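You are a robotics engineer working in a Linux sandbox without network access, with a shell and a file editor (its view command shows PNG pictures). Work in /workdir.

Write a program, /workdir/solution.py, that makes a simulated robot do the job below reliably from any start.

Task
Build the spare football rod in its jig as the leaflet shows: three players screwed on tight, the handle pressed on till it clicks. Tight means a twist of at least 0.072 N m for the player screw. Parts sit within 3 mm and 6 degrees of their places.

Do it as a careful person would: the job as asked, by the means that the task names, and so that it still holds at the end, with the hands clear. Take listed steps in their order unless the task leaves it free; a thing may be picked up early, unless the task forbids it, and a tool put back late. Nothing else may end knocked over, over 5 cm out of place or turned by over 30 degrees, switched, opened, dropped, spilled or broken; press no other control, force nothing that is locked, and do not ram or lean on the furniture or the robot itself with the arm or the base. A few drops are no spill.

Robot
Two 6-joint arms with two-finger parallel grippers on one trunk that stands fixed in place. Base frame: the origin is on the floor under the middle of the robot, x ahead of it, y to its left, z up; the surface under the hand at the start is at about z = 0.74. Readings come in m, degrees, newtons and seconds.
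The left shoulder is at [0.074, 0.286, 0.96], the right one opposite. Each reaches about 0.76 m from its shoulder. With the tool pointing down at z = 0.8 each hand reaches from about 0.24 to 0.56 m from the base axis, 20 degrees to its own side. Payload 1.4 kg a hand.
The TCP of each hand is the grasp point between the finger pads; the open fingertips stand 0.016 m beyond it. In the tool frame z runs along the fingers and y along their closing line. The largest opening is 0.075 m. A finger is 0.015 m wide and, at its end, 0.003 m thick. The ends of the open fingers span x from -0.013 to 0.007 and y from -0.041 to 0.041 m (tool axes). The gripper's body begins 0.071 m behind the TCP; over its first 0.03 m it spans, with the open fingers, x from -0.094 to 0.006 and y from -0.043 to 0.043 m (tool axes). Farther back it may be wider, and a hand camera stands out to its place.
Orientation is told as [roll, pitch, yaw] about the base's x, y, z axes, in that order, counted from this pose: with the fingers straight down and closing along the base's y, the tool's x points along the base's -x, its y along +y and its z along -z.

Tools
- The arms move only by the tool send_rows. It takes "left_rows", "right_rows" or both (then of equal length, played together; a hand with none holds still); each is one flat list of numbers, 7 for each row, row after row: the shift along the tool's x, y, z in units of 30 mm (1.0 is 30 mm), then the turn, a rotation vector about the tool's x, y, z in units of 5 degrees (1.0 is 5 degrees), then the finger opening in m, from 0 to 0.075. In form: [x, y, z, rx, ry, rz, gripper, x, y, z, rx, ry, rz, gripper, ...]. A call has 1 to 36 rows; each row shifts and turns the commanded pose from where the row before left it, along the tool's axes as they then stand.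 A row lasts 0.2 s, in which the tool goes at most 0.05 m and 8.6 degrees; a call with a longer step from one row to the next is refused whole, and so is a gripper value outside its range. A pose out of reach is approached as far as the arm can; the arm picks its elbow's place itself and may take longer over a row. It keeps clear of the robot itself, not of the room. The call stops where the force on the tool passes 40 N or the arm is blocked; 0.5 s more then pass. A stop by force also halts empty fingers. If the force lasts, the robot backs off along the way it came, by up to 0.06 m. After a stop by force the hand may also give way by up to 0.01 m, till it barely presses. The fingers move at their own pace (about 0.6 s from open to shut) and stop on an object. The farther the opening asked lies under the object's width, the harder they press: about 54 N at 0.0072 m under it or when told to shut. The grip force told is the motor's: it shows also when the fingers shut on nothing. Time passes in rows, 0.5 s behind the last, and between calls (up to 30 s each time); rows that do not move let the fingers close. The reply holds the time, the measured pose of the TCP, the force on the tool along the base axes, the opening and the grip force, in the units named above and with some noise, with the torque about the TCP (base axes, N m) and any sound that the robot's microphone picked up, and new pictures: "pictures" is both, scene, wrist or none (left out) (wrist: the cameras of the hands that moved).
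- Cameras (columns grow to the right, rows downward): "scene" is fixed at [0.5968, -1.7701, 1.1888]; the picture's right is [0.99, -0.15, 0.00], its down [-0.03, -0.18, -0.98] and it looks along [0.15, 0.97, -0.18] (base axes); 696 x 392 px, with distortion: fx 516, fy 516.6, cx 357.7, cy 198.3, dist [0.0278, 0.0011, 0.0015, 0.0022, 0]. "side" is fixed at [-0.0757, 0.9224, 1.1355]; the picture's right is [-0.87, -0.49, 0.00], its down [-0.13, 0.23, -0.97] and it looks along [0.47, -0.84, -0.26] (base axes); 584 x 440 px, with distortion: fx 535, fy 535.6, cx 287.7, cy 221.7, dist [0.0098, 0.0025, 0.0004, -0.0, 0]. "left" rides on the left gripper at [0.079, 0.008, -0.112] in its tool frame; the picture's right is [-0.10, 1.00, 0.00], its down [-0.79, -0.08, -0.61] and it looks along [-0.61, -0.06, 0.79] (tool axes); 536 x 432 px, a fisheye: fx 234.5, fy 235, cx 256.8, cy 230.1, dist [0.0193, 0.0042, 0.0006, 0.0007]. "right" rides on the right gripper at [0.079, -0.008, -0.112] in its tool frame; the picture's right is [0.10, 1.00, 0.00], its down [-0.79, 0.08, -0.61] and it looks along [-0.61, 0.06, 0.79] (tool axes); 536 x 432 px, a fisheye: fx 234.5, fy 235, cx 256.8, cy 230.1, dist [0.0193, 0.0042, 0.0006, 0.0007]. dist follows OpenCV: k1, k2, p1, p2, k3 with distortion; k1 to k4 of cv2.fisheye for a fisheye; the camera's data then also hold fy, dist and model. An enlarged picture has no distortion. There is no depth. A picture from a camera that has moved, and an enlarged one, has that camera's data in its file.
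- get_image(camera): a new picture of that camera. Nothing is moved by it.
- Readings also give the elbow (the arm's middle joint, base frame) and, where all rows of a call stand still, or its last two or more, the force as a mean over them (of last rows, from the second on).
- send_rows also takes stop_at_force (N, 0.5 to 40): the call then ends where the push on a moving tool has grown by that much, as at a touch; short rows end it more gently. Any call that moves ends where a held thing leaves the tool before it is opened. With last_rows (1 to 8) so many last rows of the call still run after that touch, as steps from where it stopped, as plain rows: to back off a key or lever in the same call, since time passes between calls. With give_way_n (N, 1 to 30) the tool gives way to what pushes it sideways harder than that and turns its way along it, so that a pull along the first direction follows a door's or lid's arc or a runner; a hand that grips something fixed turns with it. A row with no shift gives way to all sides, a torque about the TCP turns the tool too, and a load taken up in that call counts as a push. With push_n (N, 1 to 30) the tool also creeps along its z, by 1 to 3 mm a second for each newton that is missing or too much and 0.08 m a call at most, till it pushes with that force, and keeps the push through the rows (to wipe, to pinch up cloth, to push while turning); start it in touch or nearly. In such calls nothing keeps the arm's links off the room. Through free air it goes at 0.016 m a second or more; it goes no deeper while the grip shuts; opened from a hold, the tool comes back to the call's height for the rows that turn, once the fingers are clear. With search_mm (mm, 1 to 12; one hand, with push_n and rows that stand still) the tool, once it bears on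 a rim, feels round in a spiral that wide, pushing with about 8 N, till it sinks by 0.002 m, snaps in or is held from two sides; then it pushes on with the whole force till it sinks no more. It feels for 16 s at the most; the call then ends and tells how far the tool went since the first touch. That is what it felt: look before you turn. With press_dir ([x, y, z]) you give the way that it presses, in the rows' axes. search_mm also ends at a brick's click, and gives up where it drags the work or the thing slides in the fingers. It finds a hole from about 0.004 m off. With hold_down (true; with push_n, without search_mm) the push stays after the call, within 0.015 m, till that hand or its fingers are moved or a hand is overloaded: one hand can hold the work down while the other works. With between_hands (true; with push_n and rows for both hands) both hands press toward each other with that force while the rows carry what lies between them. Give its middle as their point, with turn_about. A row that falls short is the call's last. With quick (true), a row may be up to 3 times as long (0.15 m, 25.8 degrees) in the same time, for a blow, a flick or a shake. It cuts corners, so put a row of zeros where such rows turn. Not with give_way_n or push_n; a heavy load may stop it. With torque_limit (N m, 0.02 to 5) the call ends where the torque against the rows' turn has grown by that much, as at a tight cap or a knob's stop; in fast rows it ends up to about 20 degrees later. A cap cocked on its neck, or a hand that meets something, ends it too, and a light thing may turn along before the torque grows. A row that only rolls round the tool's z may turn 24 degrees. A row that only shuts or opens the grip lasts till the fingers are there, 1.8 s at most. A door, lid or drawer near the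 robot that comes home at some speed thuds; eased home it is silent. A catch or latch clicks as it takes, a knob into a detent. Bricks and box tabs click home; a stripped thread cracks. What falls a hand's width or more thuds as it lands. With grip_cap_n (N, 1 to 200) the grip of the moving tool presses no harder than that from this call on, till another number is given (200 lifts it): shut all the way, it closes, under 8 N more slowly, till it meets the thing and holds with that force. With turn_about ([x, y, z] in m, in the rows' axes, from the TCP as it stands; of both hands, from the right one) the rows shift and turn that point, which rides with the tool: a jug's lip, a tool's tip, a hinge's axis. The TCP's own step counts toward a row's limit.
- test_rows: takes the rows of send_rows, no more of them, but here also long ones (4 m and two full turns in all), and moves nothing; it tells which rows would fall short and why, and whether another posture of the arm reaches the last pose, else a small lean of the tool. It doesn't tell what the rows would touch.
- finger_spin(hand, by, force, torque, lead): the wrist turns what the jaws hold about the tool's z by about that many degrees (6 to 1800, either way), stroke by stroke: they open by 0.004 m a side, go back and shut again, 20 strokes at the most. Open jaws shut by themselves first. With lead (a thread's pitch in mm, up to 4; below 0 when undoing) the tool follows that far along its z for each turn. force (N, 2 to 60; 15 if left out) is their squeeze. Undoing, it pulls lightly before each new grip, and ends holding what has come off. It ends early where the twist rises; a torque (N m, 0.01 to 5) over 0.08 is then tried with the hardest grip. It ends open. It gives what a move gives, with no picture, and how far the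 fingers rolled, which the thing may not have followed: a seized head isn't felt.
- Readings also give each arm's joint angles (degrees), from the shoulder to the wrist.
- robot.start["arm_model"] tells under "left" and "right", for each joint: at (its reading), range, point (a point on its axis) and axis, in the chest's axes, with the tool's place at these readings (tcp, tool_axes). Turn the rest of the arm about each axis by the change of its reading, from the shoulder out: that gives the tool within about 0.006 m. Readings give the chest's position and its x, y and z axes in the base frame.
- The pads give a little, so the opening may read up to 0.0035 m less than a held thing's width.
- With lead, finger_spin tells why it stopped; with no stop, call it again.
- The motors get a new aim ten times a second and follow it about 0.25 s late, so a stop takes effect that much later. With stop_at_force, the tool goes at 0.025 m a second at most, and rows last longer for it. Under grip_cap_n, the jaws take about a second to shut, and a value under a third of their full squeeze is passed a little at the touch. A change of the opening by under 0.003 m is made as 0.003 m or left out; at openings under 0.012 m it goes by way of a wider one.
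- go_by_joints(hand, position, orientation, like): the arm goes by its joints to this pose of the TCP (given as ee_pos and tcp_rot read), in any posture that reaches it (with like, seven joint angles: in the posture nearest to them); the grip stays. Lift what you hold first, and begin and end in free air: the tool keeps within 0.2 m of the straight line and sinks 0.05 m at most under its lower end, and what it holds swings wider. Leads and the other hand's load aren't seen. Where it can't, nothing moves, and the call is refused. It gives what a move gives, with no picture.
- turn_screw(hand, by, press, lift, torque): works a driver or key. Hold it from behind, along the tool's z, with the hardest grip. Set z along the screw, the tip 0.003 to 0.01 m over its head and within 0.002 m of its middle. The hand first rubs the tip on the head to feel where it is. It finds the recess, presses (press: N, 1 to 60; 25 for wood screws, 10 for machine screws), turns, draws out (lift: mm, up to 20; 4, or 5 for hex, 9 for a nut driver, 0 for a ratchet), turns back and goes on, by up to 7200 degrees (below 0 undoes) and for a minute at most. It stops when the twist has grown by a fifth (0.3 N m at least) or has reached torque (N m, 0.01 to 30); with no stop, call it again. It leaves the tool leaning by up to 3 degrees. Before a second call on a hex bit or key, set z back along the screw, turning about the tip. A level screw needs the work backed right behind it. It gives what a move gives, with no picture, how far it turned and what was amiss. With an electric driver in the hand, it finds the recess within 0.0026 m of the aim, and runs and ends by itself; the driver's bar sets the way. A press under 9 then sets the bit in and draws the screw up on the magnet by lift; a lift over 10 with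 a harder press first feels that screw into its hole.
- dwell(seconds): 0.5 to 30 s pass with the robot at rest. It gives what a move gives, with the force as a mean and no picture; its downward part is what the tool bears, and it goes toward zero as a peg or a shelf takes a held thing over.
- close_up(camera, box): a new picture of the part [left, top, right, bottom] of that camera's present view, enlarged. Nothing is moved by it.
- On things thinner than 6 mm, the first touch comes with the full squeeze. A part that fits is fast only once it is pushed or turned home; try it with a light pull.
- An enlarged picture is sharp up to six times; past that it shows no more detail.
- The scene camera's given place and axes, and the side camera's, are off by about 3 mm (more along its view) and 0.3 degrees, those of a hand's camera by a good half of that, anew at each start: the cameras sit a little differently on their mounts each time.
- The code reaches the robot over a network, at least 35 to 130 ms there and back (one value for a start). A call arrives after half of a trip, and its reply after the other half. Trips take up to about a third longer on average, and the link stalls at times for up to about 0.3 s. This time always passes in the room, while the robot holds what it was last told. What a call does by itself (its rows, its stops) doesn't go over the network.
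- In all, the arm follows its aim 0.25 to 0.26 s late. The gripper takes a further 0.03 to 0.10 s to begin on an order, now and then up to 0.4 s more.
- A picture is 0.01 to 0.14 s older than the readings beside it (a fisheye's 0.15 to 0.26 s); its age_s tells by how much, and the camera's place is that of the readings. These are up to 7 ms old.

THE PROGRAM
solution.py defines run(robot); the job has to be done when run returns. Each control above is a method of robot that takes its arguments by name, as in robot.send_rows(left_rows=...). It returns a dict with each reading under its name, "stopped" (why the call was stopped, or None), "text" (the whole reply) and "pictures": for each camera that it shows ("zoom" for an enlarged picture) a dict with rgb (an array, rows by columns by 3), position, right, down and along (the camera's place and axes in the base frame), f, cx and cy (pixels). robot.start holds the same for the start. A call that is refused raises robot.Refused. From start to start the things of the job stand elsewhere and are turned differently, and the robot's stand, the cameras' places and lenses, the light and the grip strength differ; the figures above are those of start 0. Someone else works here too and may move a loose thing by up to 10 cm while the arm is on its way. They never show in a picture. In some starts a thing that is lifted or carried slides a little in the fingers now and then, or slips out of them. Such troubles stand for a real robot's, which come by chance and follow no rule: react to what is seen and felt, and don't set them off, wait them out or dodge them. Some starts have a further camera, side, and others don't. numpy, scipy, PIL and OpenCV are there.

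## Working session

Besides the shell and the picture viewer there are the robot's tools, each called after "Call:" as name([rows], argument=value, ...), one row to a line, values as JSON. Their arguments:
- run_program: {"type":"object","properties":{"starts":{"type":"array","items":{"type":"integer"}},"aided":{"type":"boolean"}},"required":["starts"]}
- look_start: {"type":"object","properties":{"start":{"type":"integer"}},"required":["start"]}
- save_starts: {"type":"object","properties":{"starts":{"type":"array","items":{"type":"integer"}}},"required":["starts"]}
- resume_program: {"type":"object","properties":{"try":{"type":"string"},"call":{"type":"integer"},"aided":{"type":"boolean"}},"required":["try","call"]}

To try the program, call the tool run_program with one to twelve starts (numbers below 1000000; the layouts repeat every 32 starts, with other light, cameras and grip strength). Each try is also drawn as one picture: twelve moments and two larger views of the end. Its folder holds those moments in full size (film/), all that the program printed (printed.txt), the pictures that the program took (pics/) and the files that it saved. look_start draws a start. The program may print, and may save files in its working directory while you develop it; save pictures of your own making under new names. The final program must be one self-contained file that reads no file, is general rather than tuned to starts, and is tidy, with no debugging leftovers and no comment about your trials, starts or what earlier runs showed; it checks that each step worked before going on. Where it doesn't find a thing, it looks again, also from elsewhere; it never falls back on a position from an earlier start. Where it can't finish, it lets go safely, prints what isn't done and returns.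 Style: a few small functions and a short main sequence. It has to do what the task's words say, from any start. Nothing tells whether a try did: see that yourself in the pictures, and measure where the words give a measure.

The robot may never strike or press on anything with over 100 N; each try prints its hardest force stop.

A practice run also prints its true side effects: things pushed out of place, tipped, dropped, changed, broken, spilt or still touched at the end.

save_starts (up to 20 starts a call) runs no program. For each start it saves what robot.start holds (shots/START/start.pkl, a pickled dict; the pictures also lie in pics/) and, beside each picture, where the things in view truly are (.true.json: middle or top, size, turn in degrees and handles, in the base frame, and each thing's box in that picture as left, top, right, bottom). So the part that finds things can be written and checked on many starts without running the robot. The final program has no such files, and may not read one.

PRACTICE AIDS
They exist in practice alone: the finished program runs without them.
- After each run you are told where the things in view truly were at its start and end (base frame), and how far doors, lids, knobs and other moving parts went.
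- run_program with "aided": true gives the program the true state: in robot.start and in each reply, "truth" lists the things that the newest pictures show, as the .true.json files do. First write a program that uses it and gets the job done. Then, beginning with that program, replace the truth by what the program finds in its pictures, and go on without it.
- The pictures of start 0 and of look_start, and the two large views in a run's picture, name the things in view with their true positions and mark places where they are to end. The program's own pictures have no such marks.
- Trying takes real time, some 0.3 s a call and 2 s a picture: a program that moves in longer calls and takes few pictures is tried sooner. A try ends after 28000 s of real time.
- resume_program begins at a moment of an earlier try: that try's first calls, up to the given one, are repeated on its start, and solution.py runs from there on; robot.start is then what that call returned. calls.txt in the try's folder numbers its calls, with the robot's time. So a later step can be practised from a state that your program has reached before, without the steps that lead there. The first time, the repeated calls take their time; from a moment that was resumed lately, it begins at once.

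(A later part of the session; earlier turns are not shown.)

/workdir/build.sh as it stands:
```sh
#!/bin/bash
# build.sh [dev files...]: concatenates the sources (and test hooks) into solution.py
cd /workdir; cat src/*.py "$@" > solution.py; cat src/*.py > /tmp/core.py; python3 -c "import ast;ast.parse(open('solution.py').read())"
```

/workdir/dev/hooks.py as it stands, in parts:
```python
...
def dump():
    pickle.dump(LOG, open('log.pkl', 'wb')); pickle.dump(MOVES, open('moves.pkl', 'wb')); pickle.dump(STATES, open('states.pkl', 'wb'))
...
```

```bash
cd /workdir && cat src/c_*.py src/f_*.py
```

```text
# ---------------------------------------------------------------- the things' shapes

def jig_shape():
    shape = Shape(3)
    for y in np.array(NESTS) / MM:
        for side in (1, -1):
            shape.box((-21.9, y + side * 15.5, -14), (22.45, y + side * 20.4, -8.75), 0.9, DARK)
            shape.box((17.55, y + side * 11.4, -14), (22.45, y + side * 15.5, -8.75), 0.9, DARK)
            shape.box((-76.55, y + side * 11.5, -14), (-62.15, y + side * 15.95, -2.75), 0.9, DARK)
        shape.box((-81.45, y - 15.95, -14), (-76.55, y + 15.95, -2.75), 0.9, DARK)
        shape.box((-76.55, y - 11, -14), (-58, y + 11, -8), 0.7, DARK)
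    for y in (-222, 246):
        shape.solid((-93, y, -44), (50, y + 32, -32))
    shape.box((-92, -234.9, -32), (50, 289.9, -14), 1.6, ANY, 6)
    shape.box((-19.8, 270.8, -14), (20, 287.9, 13.8), 1.5, WARM)
    return shape


def half_shape(up):
    """A player's front (up = 1) or back (-1) half, from the rod's line on its parting face, head to x."""
    shape, top = Shape(), up * 14
    shape.box((-76, -10.9, 0), (-61.4, 10.9, up * 8), 0.2, DARK)
    shape.box((-61.4, -7.75, 0), (-37.1, 7.75, up * 6.6), 1.4, BLUE)
    shape.box((-37.1, -12.5, 0), (-22.2, 12.5, up * 10.5), 1.7, LIGHT)
    shape.solid((-22.2, -15, up * 8.2), (17, 15, top))
    shape.solid((17, -8, 0), (34, 8, up * 7))
    for x, out in ((-22.2, -X), (17, X)):
        groove = out[0] * 8.2
        shape.solid((x, -15, 0), (groove, 15, top))
        shape.edge((x, -15, 0), (x, 15, 0), out, -up * Z, 0, BLUE)
        shape.edge((x, -15, top), (x, 15, top), out, up * Z, 0, BLUE)
        shape.edge((groove, -15, 0), (groove, 15, 0), -out, -up * Z)
        for side in (1, -1):
            shape.edge((x, side * 15, 0), (x, side * 15, top), out, side * Y, 0, BLUE)
            shape.edge((x, side * 15, 0), (groove, side * 15, 0), -up * Z, side * Y, 0, BLUE)
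    for side in (1, -1):
        shape.edge((-22.2, side * 15, top), (17, side * 15, top), up * Z, side * Y, 0, BLUE)
    if up > 0:
        shape.ring((0, 0, 14), 2.7, Z, DARK, 16, hole=True)
        for x, out in ((-18.7, -X), (-13.4, X)):
            shape.edge((x, -14, 14), (x, 14, 14), Z, Z + 0.01 * out, 0, LIGHT, 1.5)
    else:
        shape.ring((0, 0, -7.7), 3.8, Z, WARM, 16, hole=True)
        shape.ring((26.1, 0, 0), 9.85, Z, ANY, 24)
    return shape


def handle_shape():
    """The handle, from its middle, with the bore to x."""
    shape = Shape(3)
    sides = turn(X, np.arange(-1, 8) * 45.0)[:, :3, 1]
    corners = turn(X, np.arange(9) * 45.0 - 22.5)[:, :3, 1] / np.cos(np.pi / 8)
    for before, side, a, b in zip(sides, sides[1:], corners, corners[1:]):
        shape.edge(15.6 * a - 45.9 * X, 15.6 * a + 48.1 * X, before, side, 0, WARM, 5)
        for out, length, radius in ((X, 48.1, 14.2), (-X, 45.9, 12)):
            shape.edge(15.6 * a + length * out, 15.6 * b + length * out, side, side + out, 0, WARM)
            shape.edge(radius * a + 50 * out, radius * b + 50 * out, out, side + out, 0, WARM)
    shape.solid((-47, -15, -6.4), (47, 15, 6.4))
    shape.solid((-47, -10.9, -10.9), (47, 10.9, 10.9))
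    shape.solid((-47, -6.4, -15), (47, 6.4, 15))
    return shape


def rod_shape():
    """The rod, from its middle hole, with the plain end to x. It mirrors the room: only its holes and its ring show well."""
    shape = Shape(1.5)
    shape.solid((-330, -7.4, -3), (270, 7.4, 3))
    shape.solid((-330, -5.6, -5.6), (270, 5.6, 5.6))
    shape.solid((-330, -3, -7.4), (270, 3, 7.4))
    shape.tube((-284.6, 0, 0), (-274.7, 0, 0), 8, RED)
    out = turn(X, np.arange(0, 360, 12.0))[:, :3, 1]
    for x, away in ((-284.6, -X), (-274.7, X)):
        shape.add(x * X + 8 * out, np.cross(X, out), out, unit(out + 0.01 * away), 0, RED)
    away = turn(Z, np.arange(0, 360, 15.0))[:, :3, 0]
    out = away * Y * 3 / 8 + np.sqrt(1 - (away[:, 1:2] * 3 / 8) ** 2) * Z
    for x in np.array(NESTS) / MM:
        shape.add(8 * out + (x + 3 * away) * X, unit(np.cross(out, away)), out, unit(out + 0.01 * away), 0, ANY)
    return shape


def end_shape():
    """The end of the rod that stands out of the jig, in the jig's frame."""
    shape = Shape(2)
    shape.tube((0, -328.5, 0), (0, -240, 0), 8)
    shape.tube((0, -284.6, 0), (0, -274.7, 0), 8, RED, 0.7)
    shape.ring((0, -330, 0), 6.8, -Y, ANY, 48)
    out = turn(Y, np.arange(0, 360, 8.0))[:, :3, 0]
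    for y, away in ((-284.6, -Y), (-274.7, Y)):
        shape.add(y * Y + 8 * out, np.cross(Y, out), out, unit(out + 0.01 * away), 0, RED)
    return shape


def rest_shape(shape):
    """Adds the rod's rest to a shape, in the frame of the rod that lies in it."""
    shape.box((-230, -16, -22), (170, 16, -18), 1.5, WARM, 4)
    for x, side in itertools.product((-230, 150), (1, -1)):
        shape.box((x, side * 8, -18), (x + 20, side * 16, 0.9), 0.5, WARM)
    return shape


def screw_shape():
    """A screw, from the top of its head, with the tip to x."""
    shape = Shape(1)
    shape.tube((1, 0, 0), (4, 0, 0), 4.45, ANY, 0.5)
    shape.tube((4.5, 0, 0), (30.3, 0, 0), 2.4, ANY, 0.7)
    for x, radius, normal in ((0, 3.4, -X), (4, 4.45, X), (31, 1.85, X)):
        shape.ring((x, 0, 0), radius, normal, ANY, 24)
    shape.solid((0.3, -3.3, -3.3), (3.9, 3.3, 3.3))
    shape.solid((4, -1.8, -1.8), (30.8, 1.8, 1.8))
    return shape


def block_shape(*boxes, tone=WARM):
    shape = Shape(4)
    for low, high in boxes:
        shape.box(low, high, 0, tone)
    return shape


def tips_shape(opening):
    """The fingertips as the hand's own camera sees them."""
    shape = Shape(1)
    for side in (1, -1):
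        y = side * opening / MM / 2
        shape.edge((6, y + side * 3, 14), (6, y + side * 6.5, -10), X, side * Y, 0, DARK)
        shape.edge((6, y + side * 0.5, 16), (6, y + side * 2.5, 16), X, Z, 0, DARK, 0.25)
        shape.edge((-8, y, 13), (-30, y, -9), -side * Y, Z - X, 0, DARK)
    return shape


JIG, BACK, FRONT, HANDLE, SCREW = jig_shape(), half_shape(-1), half_shape(1), handle_shape(), screw_shape()
ROD_HOME = turn(Z, 90)
ROD, ROD_END, ROD_REST, RESTING_ROD = rod_shape(), end_shape(), rest_shape(Shape()), rest_shape(rod_shape())
SCREW_BLOCK = block_shape(((-20, -50, -20), (20, 50, 0)))
TOOL_BLOCK = block_shape(((-52, -35, -70), (52, 35, 0)))
TOOL_BLOCK.solid((-30, -30, 0), (30, 30, 165))
SCREWDRIVER = block_shape(((-50, -17, -15), (55, 17, 17)), ((55, -7, -15), (160, 7, 4)))
LEAFLET = block_shape(*(((20 * k, -260, 0), (200, 260, 35 * k + 25)) for k in range(8)))
UNSEEN = block_shape(((-300, -750, 0), (250, 650, 40)), ((230, -750, 0), (400, 650, 270)), ((0, -560, 0), (130, -400, 235)))
FINGER = np.array([(x, y, z) for z, back, thick in ((16, -6, 3), (-12, -34, 6.5), (-45, -70, 19), (-71, -94, 30))
                   for x in (6, back) for y in (0, thick)]) * MM
PALM = np.array(list(itertools.product((-94, 6), (-62, 62), (-71, -130)))) * MM
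CAMERA = np.array([79, 0, -112]) * MM


def grid(low, high, step):
    """Points on the faces of a box."""
    points = np.array(list(itertools.product(*(np.linspace(a, b, int(np.ceil((b - a) / step)) + 1) for a, b in zip(low, high)))))
    return points[(np.isclose(points, low) | np.isclose(points, high)).any(1)]


def finger_skin(heights):
    back, thick = (np.interp(-np.array(heights) * MM, -FINGER[3::4, 2], FINGER[3::4, k]) for k in (0, 1))
    return np.array([(x, y, z * MM) for z, b, t in zip(heights, back, thick) for x in np.linspace(6 * MM, b, 4) for y in (0, t)])


BLADE, SHANK = finger_skin((16, 13, 10, 6, 2, -3, -8, -14)), finger_skin(range(-21, -70, -9))
WRIST = np.vstack([grid(PALM.min(0), PALM.max(0), 0.034), grid((-0.075, -0.03, -0.2), (-0.013, 0.03, -0.13), 0.035),
                   CAMERA + grid((-0.012, -0.02, -0.012), (0.012, 0.02, 0.012), 0.024), CAMERA - (0.04, 0, 0)])


def finger(side, opening, points=FINGER):
    return (points + opening / 2 * Y) * (1, side, 1)


# ---------------------------------------------------------------- finding things

def find_jig(arm, view):
    """Matches a plan of the board, light wood with dark nests, for each likely error of the camera's axes."""
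    step, eye = 3 * MM, view.eye
    corner = np.array([-0.105, -0.25])
    x, y = np.meshgrid(np.arange(corner[0], 0.065, step), np.arange(corner[1], 0.305, step), indexing='ij')
    board = np.full(x.shape, 0.4, np.float32)
    for (low, high), shade in [(JIG.solids[-2], 1)] + [(solid, 0) for solid in JIG.dark]:
        board[(x > low[0] - MM) & (x < high[0] + MM) & (y > low[1] - MM) & (y < high[1] + MM)] = shade
    board -= cv2.GaussianBlur(board, (0, 0), 8)
    best = []
    for angles in itertools.product((-5, -2.5, 0, 2.5, 5), (-5, -2.5, 0, 2.5, 5), (-8, -4, 0, 4, 8)):
        view.eye = pose(Rotation.from_euler('xyz', angles, degrees=True).as_matrix() @ eye[:3, :3], eye[:3, 3])
        points, colour, seen = view.plan(corner - (0.15, 0.25), (0.2, 0.55), BOARD + 4 * MM, step)
        wood = np.log(np.maximum(colour[..., 0] - 0.5 * colour[..., 2], 0) + 20)
        wood = (wood - cv2.GaussianBlur(wood * seen, (0, 0), 8) / (cv2.GaussianBlur(seen * np.float32(1), (0, 0), 8) + 1e-3)) * seen
        match = cv2.matchTemplate(wood.astype(np.float32), board, cv2.TM_CCOEFF_NORMED)
        off = np.linalg.norm(points[:match.shape[0], :match.shape[1], :2] - corner, axis=-1)
        match[off > 0.07 + 3 * arm.unsure[0, 0] ** 0.5] = -1
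        place = points[np.unravel_index(match.argmax(), match.shape)][:2] - corner
        best.append((match.max(), eye @ inv(view.eye) @ shift(*place)))
    view.eye = eye
    return any(arm.fix(view, guess=guess, unsure=doubt(4, 1.5)) for _, guess in sorted(best, key=lambda b: -b[0])[:3])


def ramp(value, low, high):
    return np.clip((value - low) / (high - low), 0, 1)


def marks(view):
    """How blue, wooden, orange, red and rough each pixel is."""
    size = max(1.0, view.lens['f'] * -view.eye[2, 2] / (view.eye[2, 3] - TABLE) / 1900)
    log = np.log(cv2.GaussianBlur(view.rgb, (0, 0), 0.8 * size ** 0.5) + 12)
    warm, green, light = log[..., 0] - log[..., 2], log[..., 1] - (log[..., 0] + log[..., 2]) / 2, log.mean(-1)
    grey = (np.abs(warm) < 0.2) & (np.abs(green) < 0.1) & (light > np.median(light) - 0.4)
    warm, green, light = (value - np.median(value[grey]) for value in (warm, green, light))
    rough = cv2.GaussianBlur(np.abs(light - cv2.GaussianBlur(light, (0, 0), 2 * size ** 0.5)), (0, 0), 1.5 * size)
    rough = ramp(rough - 2 * np.median(rough), 0.01 / size, 0.055 / size)
    red = ramp(-green, 0.15, 0.3)
    return dict(blue=ramp(-warm, 0.3, 0.55), wood=ramp(warm, 0.07, 0.16) * (1 - red), orange=ramp(warm, 0.45, 0.65) * (1 - red),
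                red=red, rough=cv2.morphologyEx(rough, cv2.MORPH_CLOSE, np.ones((int(4 * size) | 1,) * 2)))


def lying(height, pitch=0):
    return shift(z=TABLE + height * MM) @ turn(Y, pitch)


# For each kind: how it lies on the table, the heights at which it is sought, and the patches
# (mark, from x, to x, half width, weight) of its look from above; later patches are painted over earlier ones.
HALF_LOOK = [('blue', -85, 30, 24, -0.7), ('blue', -22, 17, 15, 1), ('blue', -61, -37, 8, 1)]
LOOKS = {
    BACK: (lying(14), (11,), HALF_LOOK),
    FRONT: (lying(0), (11,), HALF_LOOK),
    HANDLE: (lying(15.5), (16,), [('orange', -62, 62, 27, -0.7), ('orange', -50, 50, 15, 1)]),
    SCREWDRIVER: (lying(15), (18,), [('red', -60, 65, 24, -0.3), ('red', -48, -26, 15, 1), ('red', 34, 54, 10, 1), ('rough', 62, 150, 3, 1)]),
    SCREW_BLOCK: (lying(20), (20,), [('wood', -30, 30, 60, -0.4), ('wood', -20, 20, 50, 1), ('rough', -23, 23, 53, 3), ('rough', -17, 17, 47, 0)]),
    TOOL_BLOCK: (lying(70), (0, 70), [('wood', -62, 62, 45, -0.7), ('wood', -52, 52, 35, 1), ('red', -40, 52, 30, 1)]),
    RESTING_ROD: (lying(22), (22,), [('rough', -345, 285, 14, -0.5), ('rough', -330, 270, 8, 1), ('red', -285, -275, 8, 20)]),
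    LEAFLET: (lying(0), (2,), [('rough', -14, 0, 180, -0.5), ('rough', -2, 3, 180, 1)]),
    SCREW: (shift(x=-15 * MM) @ lying(4.8, 4.35), (3.5,), [('rough', -21, 22, 10, -0.4), ('rough', -29, -19, 5, -1), ('rough', 20, 30, 5, -1),
                                                           ('rough', -15, 16, 3.5, 1), ('rough', -15.5, -10, 5.5, 1)]),
}


def plan_of(views, mark, low, high, heights, step, hidden, floor=TABLE):
    """The mean of a mark over the views, as seen from above; what the `hidden` things cover is left out."""
    x, y = np.meshgrid(np.arange(low[0], high[0], step), np.arange(low[1], high[1], step), indexing='ij')
    total, weight = np.zeros(x.shape), np.full(x.shape, 0.01)
    for view in views:
        view.marks = view.marks or marks(view)
        bare = view.without(hidden, floor)
        pixels = [view.project(np.stack([x, y, np.full(x.shape, floor + z * MM)], -1)) for z in heights]
        seen = np.all([bare.sees(p) for p in pixels], 0) / ((x - view.eye[0, 3]) ** 2 + (y - view.eye[1, 3]) ** 2 + 0.01) ** 2
        total += seen * np.min([sample(view.marks[mark], p) for p in pixels], 0)
        weight += seen
    return (total / weight * (x > NEAR[0]) * (y > NEAR[1]) * (y < FAR[1])).astype(np.float32)


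def spot(views, shape, low, high, hidden=(), headings=range(0, 360, 8), step=1.5 * MM, count=1, floor=TABLE):
    """The likeliest places of a thing that lies on the floor between two corners, with their scores (1 is a full match)."""
    origin, heights, patches = LOOKS[shape]
    corners = np.array([(x, y, 0) for _, a, b, w, _ in patches for x in (a, b) for y in (w, -w)]) * MM
    reach = np.ceil(np.abs(apply(turn(Z, list(headings)), corners)).max((0, 1))[:2] / step).astype(int)
    plans = {mark: plan_of(views, mark, low - reach * step, high + reach * step, heights, step, hidden, floor) for mark in {p[0] for p in patches}}
    cells = np.stack(np.meshgrid(*(np.arange(-n, n + 1) * step / MM for n in reach), indexing='ij'), -1)
    best = way = -1.0
    for angle in headings:
        x, y = np.moveaxis(cells @ turn(Z, angle)[:2, :2], -1, 0)
        paint = {mark: np.zeros(x.shape, np.float32) for mark in plans}
        for mark, a, b, w, weight in patches:
            paint[mark] += (weight - paint[mark]) * np.clip(0.5 + np.minimum(np.minimum(x - a, b - x), w - np.abs(y)) * MM / step, 0, 1)
        score = sum(cv2.matchTemplate(plans[mark], paint[mark], cv2.TM_CCORR) for mark in plans) / sum(p[p > 0].sum() for p in paint.values())
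        way, best = np.where(score > best, angle, way), np.maximum(score, best)
    found = []
    for _ in range(count):
        cell = np.unravel_index(best.argmax(), best.shape)
        place = shift(*(low + np.array(cell) * step), floor - TABLE) @ turn(Z, way[cell])
        found.append((best[cell], place @ origin))
        cv2.fillConvexPoly(best, cv2.convexHull(((apply(place, corners)[:, 1::-1] - low[::-1]) / step).astype(np.int32)), -1)
    return found


def calibrate(bench):
    """Finds the jig, and lets each arm learn its errors from several views of it."""
    left, right = bench.arms
    if not find_jig(left, left.look()):
        raise Trouble('the jig was not found')
    right.error[BASE] = left.error[BASE] + np.subtract(SHOULDERS['right'], SHOULDERS['left'])
    right.unsure[BASE, BASE] = left.unsure[BASE, BASE] + np.eye(3) * 0.006 ** 2
    find_jig(right, right.look())
    for arm in bench.arms:
        arm.find_fingers()
        for y, side in ((0.19, ABOVE), (0.05, RIGHT), (0.15, LEFT), (0.1, ABOVE)):
            bench.look_at(np.array([-0.02, arm.side * y, BOARD]), 0.22, 0.12, side, [arm])
        arm.find_fingers()


def refine(bench, view, thing, unsure):
    """Fits a thing's outline near where it is thought to be; says whether it is there."""
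    T, share, _ = fit(view, thing.shape, thing.T, unsure, bench.but(thing, bench.unseen))
    note('refine', view, thing, T, share)
    if share > 0.5:
        thing.T = T
    return share > 0.5


def shows_bore(bench, view, handle, T):
    """Whether the end that a handle at T turns to x has the bore, which is shaded unevenly; None if that end does not show."""
    face = apply(T, 50 * MM * X + np.arange(1, 10)[:, None, None] * MM * turn(X, np.arange(0, 360, 10.0))[:, :3, 1])
    pixels = view.project(face)
    if unit(view.eye[:3, 3] - face[0, 0]) @ T[:3, 0] > 0.3 and view.without(bench.but(handle, bench.unseen)).sees(pixels).all():
        light = np.log(sample(cv2.GaussianBlur(view.rgb, (0, 0), 1), pixels).mean(-1) + 12)
        note('bore', np.ptp(np.percentile(light, (8, 92))))
        return bool(np.ptp(np.percentile(light, (8, 92))) > 0.3)


def find_bore(bench, handle):
    """Looks at an end of the handle to learn which way round it lies."""
    for side, way in itertools.product((ABOVE, LEFT, RIGHT, NEARSIDE), (0, 180)):
        view = bench.look_at(apply(handle.T @ turn(Z, way), 0.09 * X), 0.17, 0.07, side)
        if refine(bench, view, handle, doubt((3, 3, 1.5), (10, 1, 3))):
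            bore = shows_bore(bench, view, handle, handle.T @ turn(Z, way))
            if bore is not None:
                handle.T = handle.T @ turn(Z, way + 180 * (not bore))
                return
    raise Trouble("the handle's ends cannot be seen")


def find_near(bench, view, thing, radius, turned=180):
    """Seeks a thing within the radius of where it was, on the table or on the board; says whether it is there."""
    place, small = thing.T @ inv(LOOKS[thing.shape][0]), thing.shape is SCREW
    floors = [(TABLE, NEAR - 0.01, FAR), (BOARD, BOARD_NEAR, BOARD_FAR)][::-1 if place[2, 3] > 0.02 else 1]
    for floor, low, high in floors[:1 if radius < 0.05 else 2]:
        low, high = np.maximum(place[:2, 3] - radius, low), np.minimum(place[:2, 3] + radius, high)
        headings = heading(place) + np.arange(-turned, turned + 1, 4 if small else 8)
        if (high > low + 2 * MM).all():
            (score, T), = spot([view], thing.shape, low, high, bench.but(thing, bench.unseen), headings, (0.5 if small else 1.5) * MM, 1, floor)
            note('near', view, thing, T, score)
            if score > 0.55:
                thing.T = T @ turn(Z, 180 * (thing.shape is HANDLE and T[:3, 0] @ thing.T[:3, 0] < 0))
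                return small or refine(bench, view, thing, doubt((3, 3, 1.5), (10 if thing.shape is HANDLE else 1, 1, 5)))
    return False


def find_halves(bench, views):
    """A front has a light stripe where a back is blue."""
    for score, T in spot(views, BACK, NEAR, FAR, bench.things, count=6):
        stripe = apply(T, -16 * MM * X)[:2]
        front = plan_of(views, 'blue', stripe - 2 * MM, stripe + 3 * MM, (13,), MM, ()).mean() < 0.75
        shape, T = (FRONT, T @ shift(z=-14 * MM)) if front else (BACK, T)
        if score > 0.45 and bench.lacks(shape):
            bench.add(shape, T)


def find_block(bench, views, shape):
    """Of the places that look like a block, takes the one where most of its outline shows in the three best views."""
    found = []
    for headings in ((0,), (90,), range(0, 180, 3)):
        for _, T in spot(views, shape, NEAR, FAR, bench.things, headings, count=3):
            best = sorted(views, key=lambda view: len(outline(view, shape, T, bench.things)[0]))[-3:]
            fits = [fit(view, shape, T, doubt((10, 10, 1), (0.5, 0.5, 5)), bench.things)[:2] for view in best]
            found.append((np.mean([share for _, share in fits]), max(fits[::-1], key=lambda f: f[1])[0]))
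    share, T = max(found, key=lambda f: f[0])
    note('block', place_text(T), share)
    if share > 0.75 - 0.1 * bench.surveys:
        bench.add(shape, T)


def find_fixtures(bench, views):
    """Finds the rod in its rest, the leaflet behind it, and the tools' blocks."""
    if bench.lacks(LEAFLET):
        (_, T), = spot(views, RESTING_ROD, np.array([0.05, -0.15]), np.array([0.25, 0.25]), bench.things, np.arange(75, 105, 0.5))
        bench.add(RESTING_ROD, T)
        (_, T), = spot(views, LEAFLET, np.array([T[0, 3] + 0.03, 0]), np.array([0.3, 0.06]), bench.things, range(-16, 17))
        bench.add(LEAFLET, T)
    for shape in filter(bench.lacks, (TOOL_BLOCK, SCREW_BLOCK)):
        find_block(bench, views, shape)


def find_on_board(bench):
    """Looks the jig's board over for parts that have fallen on it."""
    for y in NESTS:
        view = bench.look_at(np.array([-0.02, y, BOARD]), 0.25, 0.12, bench.sides[0])
        for shape in filter(bench.lacks, (BACK, FRONT, HANDLE, SCREW)):
            thing = Thing(shape, shift(-0.02, y, BOARD - TABLE) @ LOOKS[shape][0])
            if find_near(bench, view, thing, 0.11):
                bench.things.append(thing)


def survey(bench):
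    """Looks the table over, each time from another side, and adds what it shows beyond the things that are known."""
    tiles = ((-.16, -.55), (.02, -.58), (.06, -.45), (-.16, -.35), (-.02, -.33), (.15, -.35), (.15, -.15), (-.16, -.15),
             (-.16, .05), (.15, .05), (.15, .25), (-.16, .25), (-.16, .42), (.06, .42))
    views = [bench.look_at(np.array([x, y, TABLE]), 0.3, 0.125, bench.sides[0]) for x, y in tiles]
    bench.sides, bench.surveys = bench.sides[1:] + bench.sides[:1], bench.surveys + 1
    bench.things = bench.but(bench.unseen)
    find_halves(bench, views)
    for shape in filter(bench.lacks, (HANDLE, SCREWDRIVER)):
        (score, T), = spot(views, shape, NEAR, FAR, bench.things, range(0, 360, 3))
        if score > 0.5:
            bench.add(shape, T)
    find_fixtures(bench, views)
    if bench.lacks(TOOL_BLOCK) or bench.lacks(SCREW_BLOCK):
        bench.things.append(bench.unseen)
        raise Trouble("the tools' blocks were not found")
    for score, T in spot(views, SCREW, NEAR, FAR, bench.things, step=MM, count=7):
        screw = Thing(SCREW, T)
        if score > 0.25 and bench.lacks(SCREW) and find_near(bench, bench.look_at(apply(T, 15 * MM * X), 0.2, 0.055), screw, 0.02):
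            bench.things.append(screw)
```

```bash
cd /workdir && cat src/b_*.py; cat dev/hooks.py dev/tools.py dev/h.py dev/ed.py mkstate.py n.sh
```

```text
# ---------------------------------------------------------------- outlines and how they are fitted

ANY, DARK, LIGHT = (0, 0, 0), (-.58, -.58, -.58), (.58, .58, .58)
BLUE, WARM, RED = (-.9, -.2, .5), (.7, 0, -.7), (.5, -.9, -.4)


class Shape:
    """A thing's edges and solid boxes. An edge point holds its place, its tangent, the normals of the two
    faces that meet there, the radius of their fillet and how the thing's colour differs from what lies behind."""

    def __init__(self, step=2.0):
        self.step, self.rows, self.solids, self.dark = step, np.zeros((0, 16)), [], []

    def add(self, points, tangent, n1, n2, radius, tone):
        columns = [points * MM, tangent, n1, n2, [radius * MM], tone]
        self.rows = np.vstack([self.rows, np.hstack([np.broadcast_to(c, (len(points), np.shape(c)[-1])) for c in columns])])

    def edge(self, a, b, n1, n2, radius=0, tone=ANY, step=None):
        a, b = np.array(a, float), np.array(b, float)
        n = max(1, int(np.linalg.norm(b - a) / (step or self.step) + 0.37))
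        self.add(a + np.outer((np.arange(n) + 0.5) / n, b - a), unit(b - a), unit(n1), unit(n2), radius, tone)

    def solid(self, a, b, inset=0):
        self.solids.append(np.array([np.minimum(a, b) + inset, np.maximum(a, b) - inset]) * MM)

    def box(self, a, b, radius=0, tone=ANY, step=None):
        self.solid(a, b, 0.35 * radius)
        if tone == DARK:
            self.dark.append(self.solids[-1])
        corner = np.array([np.minimum(a, b) + radius, np.maximum(a, b) - radius], float)
        for (j, k), sj, sk in itertools.product(((1, 2), (2, 0), (0, 1)), (0, 1), (0, 1)):
            ends = corner.copy()
            ends[:, j], ends[:, k] = corner[sj, j], corner[sk, k]
            self.edge(*ends, np.eye(3)[j] * (2 * sj - 1), np.eye(3)[k] * (2 * sk - 1), radius, tone, step)

    def ring(self, centre, radius, normal=Z, tone=ANY, n=16, hole=False):
        """The rim of a round face, or of a hole in a face."""
        u = unit(np.cross(normal, (0.3, 0.5, 0.7)))
        angle = np.arange(n)[:, None] * 2 * np.pi / n
        out = np.cos(angle) * u + np.sin(angle) * np.cross(normal, u)
        self.add(centre + radius * out, np.cross(normal, out), normal, unit(normal + 0.01 * out) if hole else out, 0, tone)

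    def tube(self, a, b, radius, tone=ANY, step=None):
        u = unit(np.cross(np.subtract(b, a), (0.3, 0.5, 0.7)))
        v = np.cross(unit(np.subtract(b, a)), u)
        for n1, n2 in ((u, v), (v, -u), (-u, -v), (-v, u)):
            self.edge(a, b, n1, n2, radius, tone, step)


def project(lens, points):
    """The pixels of points that are told in the camera's own axes."""
    off = np.maximum(np.linalg.norm(points[..., :2], axis=-1, keepdims=True), 1e-9)
    if lens.get('model') == 'fisheye':
        angle = np.arctan2(off, points[..., 2:])
        out = angle * np.polyval(np.r_[lens['dist'][::-1], 1], angle ** 2)
    else:
        out = off / np.maximum(points[..., 2:], MM)
    return points[..., :2] / off * out * (lens['f'], lens.get('fy', lens['f'])) + (lens['cx'], lens['cy'])


def sample(image, pixels):
    return cv2.remap(image, pixels.astype(np.float32), None, cv2.INTER_LINEAR, borderMode=cv2.BORDER_REPLICATE)


class View:
    """A picture, the pose `eye` of its camera, and the pixels that the hand leaves `free`."""

    def __init__(self, picture, eye):
        self.lens, self.eye, self.marks = picture, eye, None
        self.rgb = picture['rgb'].astype(np.float32)
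        self.free = np.zeros(self.rgb.shape[:2], np.uint8)
        self.free[3:-3, 3:-3] = 1

    def project(self, points):
        return project(self.lens, (points - self.eye[:3, 3]) @ self.eye[:3, :3])

    def sees(self, pixels):
        rows, columns = self.free.shape
        return self.free[np.clip(pixels[..., 1], 0, rows - 1).astype(int), np.clip(pixels[..., 0], 0, columns - 1).astype(int)] > 0

    def cover(self, points, margin):
        """Leaves out what the hull of these points hides."""
        hull = cv2.convexHull(np.clip(self.project(points), -3000, 3000).astype(np.int32))
        cv2.fillConvexPoly(self.free, hull, 0)
        cv2.polylines(self.free, [hull], True, 0, 2 * margin)

    def without(self, things, floor=TABLE):
        """A copy that also leaves out what these things cover; what makes up the floor itself covers nothing."""
        view = copy.copy(self)
        view.free = self.free.copy()
        for T, (low, high) in ((T, solid) for shape, T in things for solid in shape.solids):
            points = apply(T, grid(low - 3 * MM, high + 3 * MM, 0.05))
            ahead = apply(inv(self.eye), points)[:, 2] > 0.03
            if ahead.any() and points[:, 2].max() > floor + 4 * MM:
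                view.cover(points[ahead], 1)
        return view

    def plan(self, low, high, z, step):
        """The level plane at z as seen from above: its points, their colours and which of them are in view."""
        x, y = np.meshgrid(np.arange(low[0], high[0], step), np.arange(low[1], high[1], step), indexing='ij')
        points = np.stack([x, y, np.full(x.shape, z)], -1)
        pixels = self.project(points)
        return points, sample(self.rgb, pixels), self.sees(pixels)


def behind(points, eye, solids, inset):
    """Which of the points one of the boxes hides from the eye."""
    if not len(solids):
        return np.zeros(len(points), bool)
    t = (np.array(solids) + [[inset], [-inset]] - points[:, None, None]) / ((eye - points)[:, None, None] + 1e-12)
    near, far = t.min(2).max(2), t.max(2).min(2)
    return ((near < far) & (far > 0) & (near < 1)).any(1)


def outline(view, shape, T, others=()):
    """The edge points that show when the shape lies at T: place on the shape, pixel, outward normal, tone."""
    eye = apply(inv(T), view.eye[:3, 3])
    rows = shape.rows[view.sees(view.project(apply(T, shape.rows[:, :3])))]
    points, tangent, n1, n2, radius, tone = np.split(rows, [3, 6, 9, 12, 13], 1)
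    ray = unit(eye - points)
    f1, f2 = (n1 * ray).sum(1), (n2 * ray).sum(1)
    rim, hole = f1 * f2 < 0, ((n1 * n2).sum(1) > 0.99) & (f1 > 0.15)
    crease = (np.minimum(f1, f2) > 0.12) & (radius[:, 0] == 0)
    out = unit(np.cross(tangent, ray))
    out *= np.sign((out * np.where(hole[:, None], n2 - n1, n1 + n2)).sum(1, keepdims=True) + 1e-15)
    points = points + radius * out
    pixels = view.project(apply(T, points))
    normal = unit(view.project(apply(T, points + 0.1 * MM * tangent)) - pixels)[:, ::-1] * (1, -1)
    normal *= np.sign((normal * (view.project(apply(T, points + 0.1 * MM * out)) - pixels)).sum(1, keepdims=True))
    keep = (rim | hole | crease) & view.sees(pixels) & (np.abs((ray * tangent).sum(1)) < 0.96)
    keep[keep] = ~behind(points[keep], eye, shape.solids, 0.25 * MM)
    black = keep & (tone == DARK).all(1) & ~hole
    keep[black] = ~behind((points + 0.6 * MM * out)[black], (points - 0.03 * ray)[black], shape.dark, 0)
    for other, place in others:
        keep[keep] = ~behind(apply(inv(place) @ T, points[keep]), apply(inv(place), view.eye[:3, 3]), other.solids, -0.5 * MM)
    return points[keep], pixels[keep], normal[keep], (tone * (rim | hole)[:, None])[keep]


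def motion(view, T, points, pixels):
    """How the points' pixels follow each of the six small moves of the shape."""
    return np.moveaxis(view.project(apply(T @ twist(np.eye(6) * 1e-5), points)) - pixels, 0, -1) / 1e-5


def contrast(step, tone):
    """How much a colour step, inside less outside, looks like the edge that is expected."""
    return np.where(tone.any(-1), np.maximum((step * tone).sum(-1), 0), 0.7 * np.linalg.norm(step, axis=-1))


def search(view, shape, T, unsure, others=(), tries=1500):
    """Places a shape roughly: ever narrower random tries, scored on ever sharper copies of the picture."""
    rng = np.random.default_rng(0)
    seen = outline(view, shape, T, others)
    if len(seen[0]) < 10:
        return T
    pick = rng.permutation(len(seen[0]))[:160]
    points, pixels, normal, tone = (part[pick] for part in seen)
    spread = np.linalg.cholesky(unsure)
    follow = motion(view, T, points, pixels) @ spread
    width = np.sqrt((follow ** 2).sum((1, 2)).mean() / 2)
    moves = np.vstack([np.zeros(6), rng.normal(size=(tries, 6))])
    for shrink in (0.4, 0.2, 0.1, 0.05):
        blur = float(np.clip(width * shrink * 0.5, 1.2, 7))
        image = cv2.GaussianBlur(view.rgb, (0, 0), blur * 0.7)
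        at = pixels + np.einsum('nij,mj->mni', follow, moves)
        strength = contrast(sample(image, at - blur * normal) - sample(image, at + blur * normal), tone)
        best = moves[np.argsort(0.003 * (moves ** 2).sum(1) - (strength / (strength + 40)).mean(1))[:15]]
        moves = np.vstack([best, best[rng.integers(15, size=tries // 2)] + rng.normal(size=(tries // 2, 6)) * shrink])
    return T @ twist(spread @ best[0])


def peaks(view, pixels, normal, tone, reach):
    """The edges of the picture that lie across each outline point: their offsets and strengths (0 to 1)."""
    k = np.arange(-reach - 2, reach + 3)
    line = pixels[:, None] + k[:, None] * normal[:, None]
    colour = sum(sample(view.rgb, line + side * normal[:, None, ::-1] * (1, -1)) for side in (-1.5, 0, 1.5)) / 3
    step = contrast(colour[:, :-2] - colour[:, 2:], tone[:, None])
    before, here, after = step[:, :-2], step[:, 1:-1], step[:, 2:]
    top = (here >= before) & (here > after) & (here > 4)
    offset = k[2:-2] + 0.5 * (after - before) / np.maximum(2 * here - before - after, 1e-6)
    return top * offset, top * here / (here + 15) * np.sqrt(here / (here.max(1, keepdims=True) + 1e-6))


def fit(view, shape, T, unsure, others=(), rough=True):
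    """Places a shape on the picture's edges. Gives its pose, the share of its outline that was found,
    and the information that the picture holds about the pose."""
    start, prior = T, np.linalg.inv(unsure)
    if rough:
        T = search(view, shape, T, unsure, others)
    for reach in (8, 5, 3):
        points, pixels, normal, tone = outline(view, shape, T, others)
        if len(points) < 10:
            return start, 0.0, np.zeros((6, 6))
        follow = np.einsum('ni,nij->nj', normal, motion(view, T, points, pixels))
        offset, strength = peaks(view, pixels, normal, tone, reach)
        gone, move = untwist(inv(start) @ T), np.zeros(6)
        for width in np.geomspace(reach * 0.6, max(0.6, reach * 0.2), 6):
            weight = strength * np.exp(-0.5 * ((offset - (follow @ move)[:, None]) / width) ** 2)
            weight /= (weight.sum(1, keepdims=True) + 0.15) * max(1.0, width) ** 2
            information = follow.T * weight.sum(1) @ follow
            move = np.linalg.solve(information + prior, follow.T @ (weight * offset).sum(1) - prior @ gone)
        T = T @ twist(move)
    found = ((np.abs(offset - (follow @ move)[:, None]) < 1.3) & (strength > 0.25)).any(1)
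    return T, found.mean(), information


# ---- dev hooks
import pickle, warnings, traceback; warnings.simplefilter("ignore")
np.set_printoptions(precision=2, suppress=True, linewidth=200)
LOG, MOVES, CTX, STATES = [], [], {}, {}
def mm(T):
    d = untwist(T); return np.r_[d[:3] * 1000, np.degrees(d[3:])].round(1)
def dump():
    pickle.dump(LOG, open('log.pkl', 'wb')); pickle.dump(MOVES, open('moves.pkl', 'wb')); pickle.dump(STATES, open('states.pkl', 'wb'))
_send = Arm.send
def send_logged(self, aims, *a, **k):
    q0, aim0 = self.q, self.aim
    try:
        return _send(self, aims, *a, **k)
    finally:
        MOVES.append(dict(n=CTX['robot'].n, hand=self.hand, q0=q0, aim0=aim0, aims=np.atleast_2d(aims), q=self.q, aim=self.aim, force=self.reply[self.hand + '_force'], torque=self.reply[self.hand + '_torque'], told=self.told, tool=self.tool, width=self.width, clock=self.reply['clock']))
Arm.send = send_logged
class Spy:
    def __init__(self, robot):
        self._r, self.start, self.Refused, self.truth, self.n, self.pics = robot, robot.start, robot.Refused, robot.start.get('truth'), 0, 0
    def __getattr__(self, name):
        def call(**k):
            self.n += 1
            r = getattr(self._r, name)(**k)
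            self.pics += len(r.get('pictures') or ())
            if r.get('truth'): self.truth = r['truth']
            if r.get('heard'): say('HEARD', r['heard'])
            if r.get('stopped') and 'torque' not in r['stopped']: say('STOPPED', r['stopped'])
            return r
        return call
NAMES = {JIG: 'jig', BACK: 'back', FRONT: 'front', HANDLE: 'handle', ROD: 'rod', RESTING_ROD: 'rrod', SCREW: 'screw', SCREW_BLOCK: 'sblock', TOOL_BLOCK: 'tblock', SCREWDRIVER: 'driver', ROD_REST: 'rest', LEAFLET: 'leaflet', UNSEEN: 'unseen', ROD_END: 'end'}
NOTES = open('notes.txt', 'w')
def say(*a):
    print('[%d]' % CTX['robot'].n, *a, file=NOTES, flush=True)
def place_text(T):
    return '(%.1f %.1f %.1f | %.1f %.1f %.1f)' % (*(T[:3, 3] * 1000), *Rotation.from_matrix(T[:3, :3]).as_euler('xyz', degrees=True))
def note(tag, *a):
    if tag in ('fix', 'refine', 'near'):
        view, thing, T, share = a
        LOG[view.number]['items'].append((tag, NAMES.get(thing.shape, 'jig'), view.eye, thing.T, T, share))
        say('v%d' % view.number, tag, NAMES.get(thing.shape), '%.2f' % share, place_text(T), 'moved', mm(inv(thing.T) @ T))
    elif tag == 'plan':
        arm, thing, n, place, direct, cost = a; g = GRIPS[thing.shape]
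        say('PLAN %.1f' % cost, arm.hand, NAMES[thing.shape], place_text(thing.T), 'grip', place_text(g.poses[n] @ inv(pose(DOWN))), round(g.openings[n], 4), 'to', place_text(place), direct)
    elif tag == 'grip':
        arm, thing, grip = a
        say('grip off', mm(inv(thing.T @ grip) @ arm.tool), 'q', arm.q.round(0))
    elif tag == 'step':
        bench, name = a; names = list(STEPS.values())
        if name in names:
            k = names.index(name); again = sum(1 for key in STATES if key % 100 == k)
            say('STEP', k + 100 * again, name, 'clock', bench.arms[0].reply['clock'], bench.arms[1].reply['clock']); save_state(bench, k + 100 * again); dump()
            if k == 2 and not again:
                for t in bench.things: say('  ', NAMES[t.shape], place_text(t.T))
            if k == CTX.get('until'): raise SystemExit
    else:
        say(tag, *a)
_look = Arm.look
def look_logged(self, *a, **k):
    view = _look(self, *a, **k); view.number = len(LOG)
    LOG.append(dict(lens={k: v for k, v in view.lens.items() if k != 'rgb'}, pic=self.robot.pics - 1, eye=view.eye, free=cv2.imencode('.png', view.free)[1], items=[], truth=self.robot.truth, n=self.robot.n, tool=self.tool, hand=self.hand, width=self.width, q=self.q))
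    return view
Arm.look = look_logged
def save_state(bench, k):
    arms = []
    for a in bench.arms:
        d = {k: v for k, v in a.__dict__.items() if k not in ('robot', 'reply', 'held')}; d['lens'] = {k: v for k, v in a.lens.items() if k != 'rgb'}
        d['held'] = bench.things.index(a.held) if a.held else None; arms.append(d)
    STATES[k] = pickle.dumps(dict(things=[(NAMES[t.shape], t.T, t.placed) for t in bench.things], arms=arms, n=CTX['robot'].n, k=k, sides=bench.sides, done=[list(STEPS).index(s) for s in bench.done], more=[(t.troubles, t.shunned) for t in bench.things]))
def restore(robot, state):
    s = pickle.loads(state); shapes = {v: k for k, v in NAMES.items()}
    bench = Bench.__new__(Bench); bench.unseen = bench.busy = None; bench.arms = []; bench.things = []; bench.sides = s['sides']; bench.rng = np.random.default_rng(0); bench.surveys = 1
    for n, T, placed in s['things']:
        bench.add(shapes[n], T).placed = placed
        if n == 'unseen': bench.unseen = bench.things[-1]
    bench.jig = bench.things[0]; bench.done = {list(STEPS)[k] for k in s.get('done', range(s['k']))}
    for t, m in zip(bench.things, s.get('more', ())): t.troubles, t.shunned = m
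    for d in s['arms']:
        a = Arm.__new__(Arm); a.__dict__.update(d); a.robot = robot; a.reply = robot.start; a.lens = dict(a.lens, rgb=np.zeros((432, 536, 3))); bench.arms.append(a)
        a.held = None if a.held is None else bench.things[a.held]
    return bench, s
_run = run
def run(robot):
    robot = CTX['robot'] = Spy(robot)
    try:
        if 'STATE' in globals():
            bench, s = restore(robot, STATE); robot.n = s['n']
            if 'experiment' in globals():
                return experiment(bench)
            undone = work(bench)
            attempt(bench, 'taking the hands clear', withdraw); print('undone', undone[:1])
        else:
            _run(robot)
    except SystemExit:
        pass
    except Exception:
        say(traceback.format_exc()); print(traceback.format_exc()[-600:])
    finally:
        dump()
import pickle, glob, sys
from PIL import Image
np.set_printoptions(precision=3, suppress=True, linewidth=200)
def draw(view, items, scale=1, text=''):
    im = cv2.resize(view.lens['rgb'], None, fx=scale, fy=scale, interpolation=cv2.INTER_CUBIC)
    im[cv2.resize(view.free, im.shape[1::-1], interpolation=cv2.INTER_NEAREST) == 0, 2] //= 2
    for it in items:
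        P, uv, n, tone = outline(view, *it)
        for u, t in zip(uv, tone):
            cv2.circle(im, tuple(int(x) for x in ((u + 0.5) * scale - 0.5) * 16), 12, (255, 0, 0) if t.any() else (0, 255, 0), -1, cv2.LINE_AA, 4)
    cv2.putText(im, text, (5, 18), 0, 0.55, (255, 255, 0), 2)
    return im
def sheet(ims, out, cols=2, scale=1):
    if scale != 1: ims = [cv2.resize(i, None, fx=scale, fy=scale, interpolation=cv2.INTER_AREA) for i in ims]
    h = max(i.shape[0] for i in ims); w = max(i.shape[1] for i in ims)
    M = np.zeros((h * ((len(ims) + cols - 1) // cols), w * cols, 3), np.uint8)
    for k, i in enumerate(ims): M[k // cols * h:k // cols * h + i.shape[0], k % cols * w:k % cols * w + i.shape[1]] = i
    Image.fromarray(M).save(out)
def mm(T):
    d = untwist(T); return np.r_[d[:3] * 1000, np.degrees(d[3:])].round(1)
COL = [(200,0,0),(0,150,0),(0,0,220),(200,140,0),(160,0,160),(0,160,160),(0,0,0)]
def plot(series, title='', size=(430, 300), xs=None):
    im = np.full((size[1], size[0], 3), 255, np.uint8)
    lo = min(np.nanmin(s) for s in series); hi = max(np.nanmax(s) for s in series) + 1e-9
    xs = xs if xs is not None else [np.arange(len(s)) for s in series]
    x0 = min(np.min(x) for x in xs); x1 = max(np.max(x) for x in xs) + 1e-9
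    f = lambda x, y: np.c_[40 + (np.asarray(x) - x0) / (x1 - x0) * (size[0] - 50), size[1] - 15 - (np.asarray(y) - lo) / (hi - lo) * (size[1] - 35)].astype(np.int32)
    for v in np.linspace(lo, hi, 6):
        p = f([x0, x1], [v, v]); cv2.line(im, tuple(map(int, p[0])), tuple(map(int, p[1])), (220,) * 3); cv2.putText(im, '%.2f' % v, (0, int(p[0, 1])), 0, 0.35, (0, 0, 0))
    for k, (x, s) in enumerate(zip(xs, series)):
        cv2.polylines(im, [f(x, s)], False, COL[k % 7], 1, cv2.LINE_AA)
    cv2.putText(im, title + '  x:%.1f..%.1f' % (x0, x1), (60, 12), 0, 0.45, (0, 0, 0)); return im
def load(run, numbers=None):
    out = pickle.load(open(f'/workdir/runs/{run}/log.pkl', 'rb'))
    pics = sorted((p for p in glob.glob(f'/workdir/runs/{run}/pics/*.png') if '/000_' not in p), key=lambda p: int(p.split('/')[-1].split('_')[0]))
    for k, r in enumerate(out):
        if numbers is not None and k not in numbers: continue
        if 'pic' in r:
            r['lens']['rgb'] = np.array(Image.open(pics[r['pic']]).convert('RGB'))
            v = View(r['lens'], r['eye']); v.free = cv2.imdecode(r['free'], 0)
        else:
            v = View(r['lens'], r['eye']); v.free = np.unpackbits(r['free'])[:v.free.size].reshape(v.free.shape)
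        r['view'] = v
    return out
def bundle(make, par, free, obs, rounds=4):
    """obs: [view, T, others]"""
    for it in range(rounds):
        shape = make(par); H = np.zeros((len(free),) * 2); g = np.zeros(len(free)); ss = nn = 0
        shapes = [make({**par, k: par[k] + 1e-6}) for k in free]
        for o in obs:
            o[1], share, _ = fit(o[0], shape, o[1], doubt(3, 3), o[2], rough=False)
            if share < 0.35: continue
            P, uv, n, tone = outline(o[0], shape, o[1], o[2])
            off, st = peaks(o[0], uv, n, tone, 5)
            w = st * np.exp(-0.5 * (off / (2.5 if it < rounds / 2 else 1.2)) ** 2); w /= w.sum(1, keepdims=True) + .15
            r = (w * off).sum(1) / (w.sum(1) + 1e-9); w = w.sum(1)
            Jp = np.einsum('ni,nij->nj', n, motion(o[0], o[1], P, uv))
            us = [outline(o[0], s, o[1], o[2])[1] for s in shapes]
            if any(len(u) != len(uv) for u in us): print('skip'); continue
            Js = np.stack([((u - uv) * n).sum(1) / 1e-6 for u in us], 1)
            A = Jp.T * w @ Jp + np.eye(6); B = Jp.T * w @ Js
            H += Js.T * w @ Js - B.T @ np.linalg.solve(A, B)
            g += Js.T * w @ r - B.T @ np.linalg.solve(A, Jp.T * w @ r)
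            ss += (w * r * r).sum(); nn += w.sum()
        d = np.linalg.solve(H + np.eye(len(free)) * 3, g)
        for k, v in zip(free, d): par[k] += float(np.clip(v, -1, 1))
    print('rms %.2f' % np.sqrt(ss / nn), {k: round(par[k], 2) for k in free})
def truths(L):
    """name -> list of (xy in jig frame, yaw)"""
    th = {}
    for r in L:
        for t in (r.get('truth') or []):
            if 'size' in t: th[(t['name'], tuple(t['centre']))] = t
    o = np.array([t['centre'] for t in th.values() if t['name'] == 'screw block'][0][:2]) + (.061, .33)
    out = {}
    for t in th.values(): out.setdefault(t['name'], []).append((np.array(t['centre'][:2]) - o, t['yaw']))
    return out
def note(*a): pass
SHAPES = dict(jig=JIG, back=BACK, front=FRONT, handle=HANDLE, rod=ROD, rrod=RESTING_ROD, screw=SCREW, sblock=SCREW_BLOCK, tblock=TOOL_BLOCK, driver=SCREWDRIVER, rest=ROD_REST, leaflet=LEAFLET, end=ROD_END)
def show(run, numbers, out='/tmp/a.png', cols=3, scale=1, bare=False):
    L = load(run, numbers); ims = []
    for k in numbers:
        r = L[k]; last = {}
        for tag, name, eye, T0, T, share in r['items']: last[name] = (SHAPES[name], r['eye'] @ inv(eye) @ T, share)
        ims.append(draw(r['view'], [] if bare else [x[:2] for x in last.values()], 1, 'v%d ' % k + ' '.join('%s %.2f' % (n, x[2]) for n, x in last.items())))
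    sheet(ims, out, cols, scale)
class _R: pass
def offline(n):
    rb = _R(); rb.start = pickle.load(open(f'/workdir/shots/{n}/start.pkl', 'rb')); b = Bench(rb)
    things, errors = pickle.load(open(f'/workdir/dev/lay{n}.pkl', 'rb'))
    b.things = [Thing(SHAPES[k], T) for k, T in things]
    for a, e in zip(b.arms, errors): a.error = e
    return b
def state(run, k):
    """The bench as it was before step k of a run."""
    s = pickle.loads(pickle.load(open(f'/workdir/runs/{run}/states.pkl', 'rb'))[k])
    bench = Bench.__new__(Bench); bench.unseen = bench.busy = None; bench.arms = []; bench.things = []; bench.sides = s['sides']; bench.rng = np.random.default_rng(0); bench.surveys = 1
    shapes = dict(SHAPES, unseen=UNSEEN)
    for n, T, placed in s['things']:
        bench.add(shapes[n], T).placed = placed
        if n == 'unseen': bench.unseen = bench.things[-1]
    bench.jig = bench.things[0]
    for d in s['arms']:
        a = Arm.__new__(Arm); a.__dict__.update(d); a.held = None; bench.arms.append(a)
    return bench
def fake(bench):
    def follow(self, way, *a, **k): self.q = self.aim = np.atleast_2d(way)[-1]; print('  move', self.hand, len(way), self.q.round())
    Arm.follow = follow; Arm.look = lambda self, *a: None; Bench.fix = lambda *a: None
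def timeline(run, names=None, tol=0.0015):
    """Prints when the truth of a thing changes (jig frame, mm)."""
    L = pickle.load(open(f'/workdir/runs/{run}/log.pkl', 'rb')); seen = []; o = None
    for r in L:
        for t in r.get('truth') or []:
            if t['name'] == 'screw block' and o is None: o = np.array(t['centre'][:2]) + (.06, .33)
    for k, r in enumerate(L):
        for t in r.get('truth') or []:
            if 'centre' not in t or (names and not any(n in t['name'] for n in names)): continue
            c = np.r_[np.array(t['centre'][:2]) - o, t['centre'][2] - 0.784]
            if not any(n == t['name'] and np.abs(c - p).max() < tol for n, p in seen):
                seen.append((t['name'], c)); print('v%d [%d]' % (k, r['n']), t['name'], (c * 1000).round(0), t.get('yaw'), {a: b for a, b in t.items() if a not in ('name', 'centre', 'yaw', 'size', 'box', 'top', 'boxes')} or '')
def survey_views(run):
    """The views of a run's first survey, with the eyes that the jig fixes gave; and the truths."""
    L0 = pickle.load(open(f'/workdir/runs/{run}/log.pkl', 'rb')); n1 = pickle.loads(pickle.load(open(f'/workdir/runs/{run}/states.pkl', 'rb'))[1])['n']
    ks = [k for k, r in enumerate(L0) if r['n'] > n1][:14]; L = load(run, ks)
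    for k in ks:
        for tag, name, eye, T0, T, share in L[k]['items']:
            if tag == 'fix' and share >= .55: L[k]['view'].eye = inv(T) @ eye
    return [L[k]['view'] for k in ks], truths(L0[:ks[-1]])
exec(open('/tmp/core.py').read()); exec(open('/workdir/dev/tools.py').read())
def sub(path, old, new):
    s=open(path).read(); assert s.count(old)==1,(path,old,s.count(old)); open(path,'w').write(s.replace(old,new))
def between_(path, a, b, new):
    s=open(path).read(); i=s.index(a); j=s.index(b,i); open(path,'w').write(s[:i]+new+s[j:])
import sys,base64,pickle
run,k=sys.argv[1],int(sys.argv[2])
s=pickle.load(open(f'/workdir/runs/{run}/states.pkl','rb'))[k]
until=f'CTX["until"] = {sys.argv[3]}\n' if len(sys.argv)>3 else ''
open('/workdir/dev/state.py','w').write('\nimport base64\nSTATE = base64.b64decode(%r)\n'%base64.b64encode(s)+until)
print('call',pickle.loads(s)['n'])
#!/bin/bash
# n.sh RUN FROM TO [grep -v pattern]: notes between two call numbers
awk -v a=$2 -v b=$3 '{n=substr($1,2)+0; if(n>=a && n<=b) print}' /workdir/runs/$1/notes.txt | grep -v "${4:-fix jig}" | cut -c1-${W:-140}
```

```bash
cd /workdir && cp -r src dev/src_v3 && cat > dev/e_grip.py <<'EOF'

def run(robot):
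    import pickle
    out = []
    for yaw, opening in ((90, 0.075), (90, 0.0), (0, 0.0)):
        robot.go_by_joints(hand='right', position=[0.33, -0.33, 0.95], orientation=[0, 0, yaw])
        r = robot.send_rows(right_rows=[0, 0, 0, 0, 0, 0, opening] * 6, pictures='scene')
        cam = robot.get_image(camera='scene')['pictures']['scene']
        p = np.array(r['right_ee_pos']) + (0, 0, 0.12) - cam['position']
        u = cam['cx'] + cam['f'] * (p @ cam['right']) / (p @ cam['along']); v = cam['cy'] + cam['f'] * (p @ cam['down']) / (p @ cam['along'])
        z = robot.close_up(camera='scene', box=[int(u - 60), int(v - 60), int(u + 60), int(v + 60)])['pictures']['zoom']
        out.append((z, r['right_ee_pos'], r['right_tcp_rot'], opening))
    pickle.dump(out, open('grip.pkl', 'wb'))
EOF
./build.sh dev/e_grip.py
```

```text
(no output)
```

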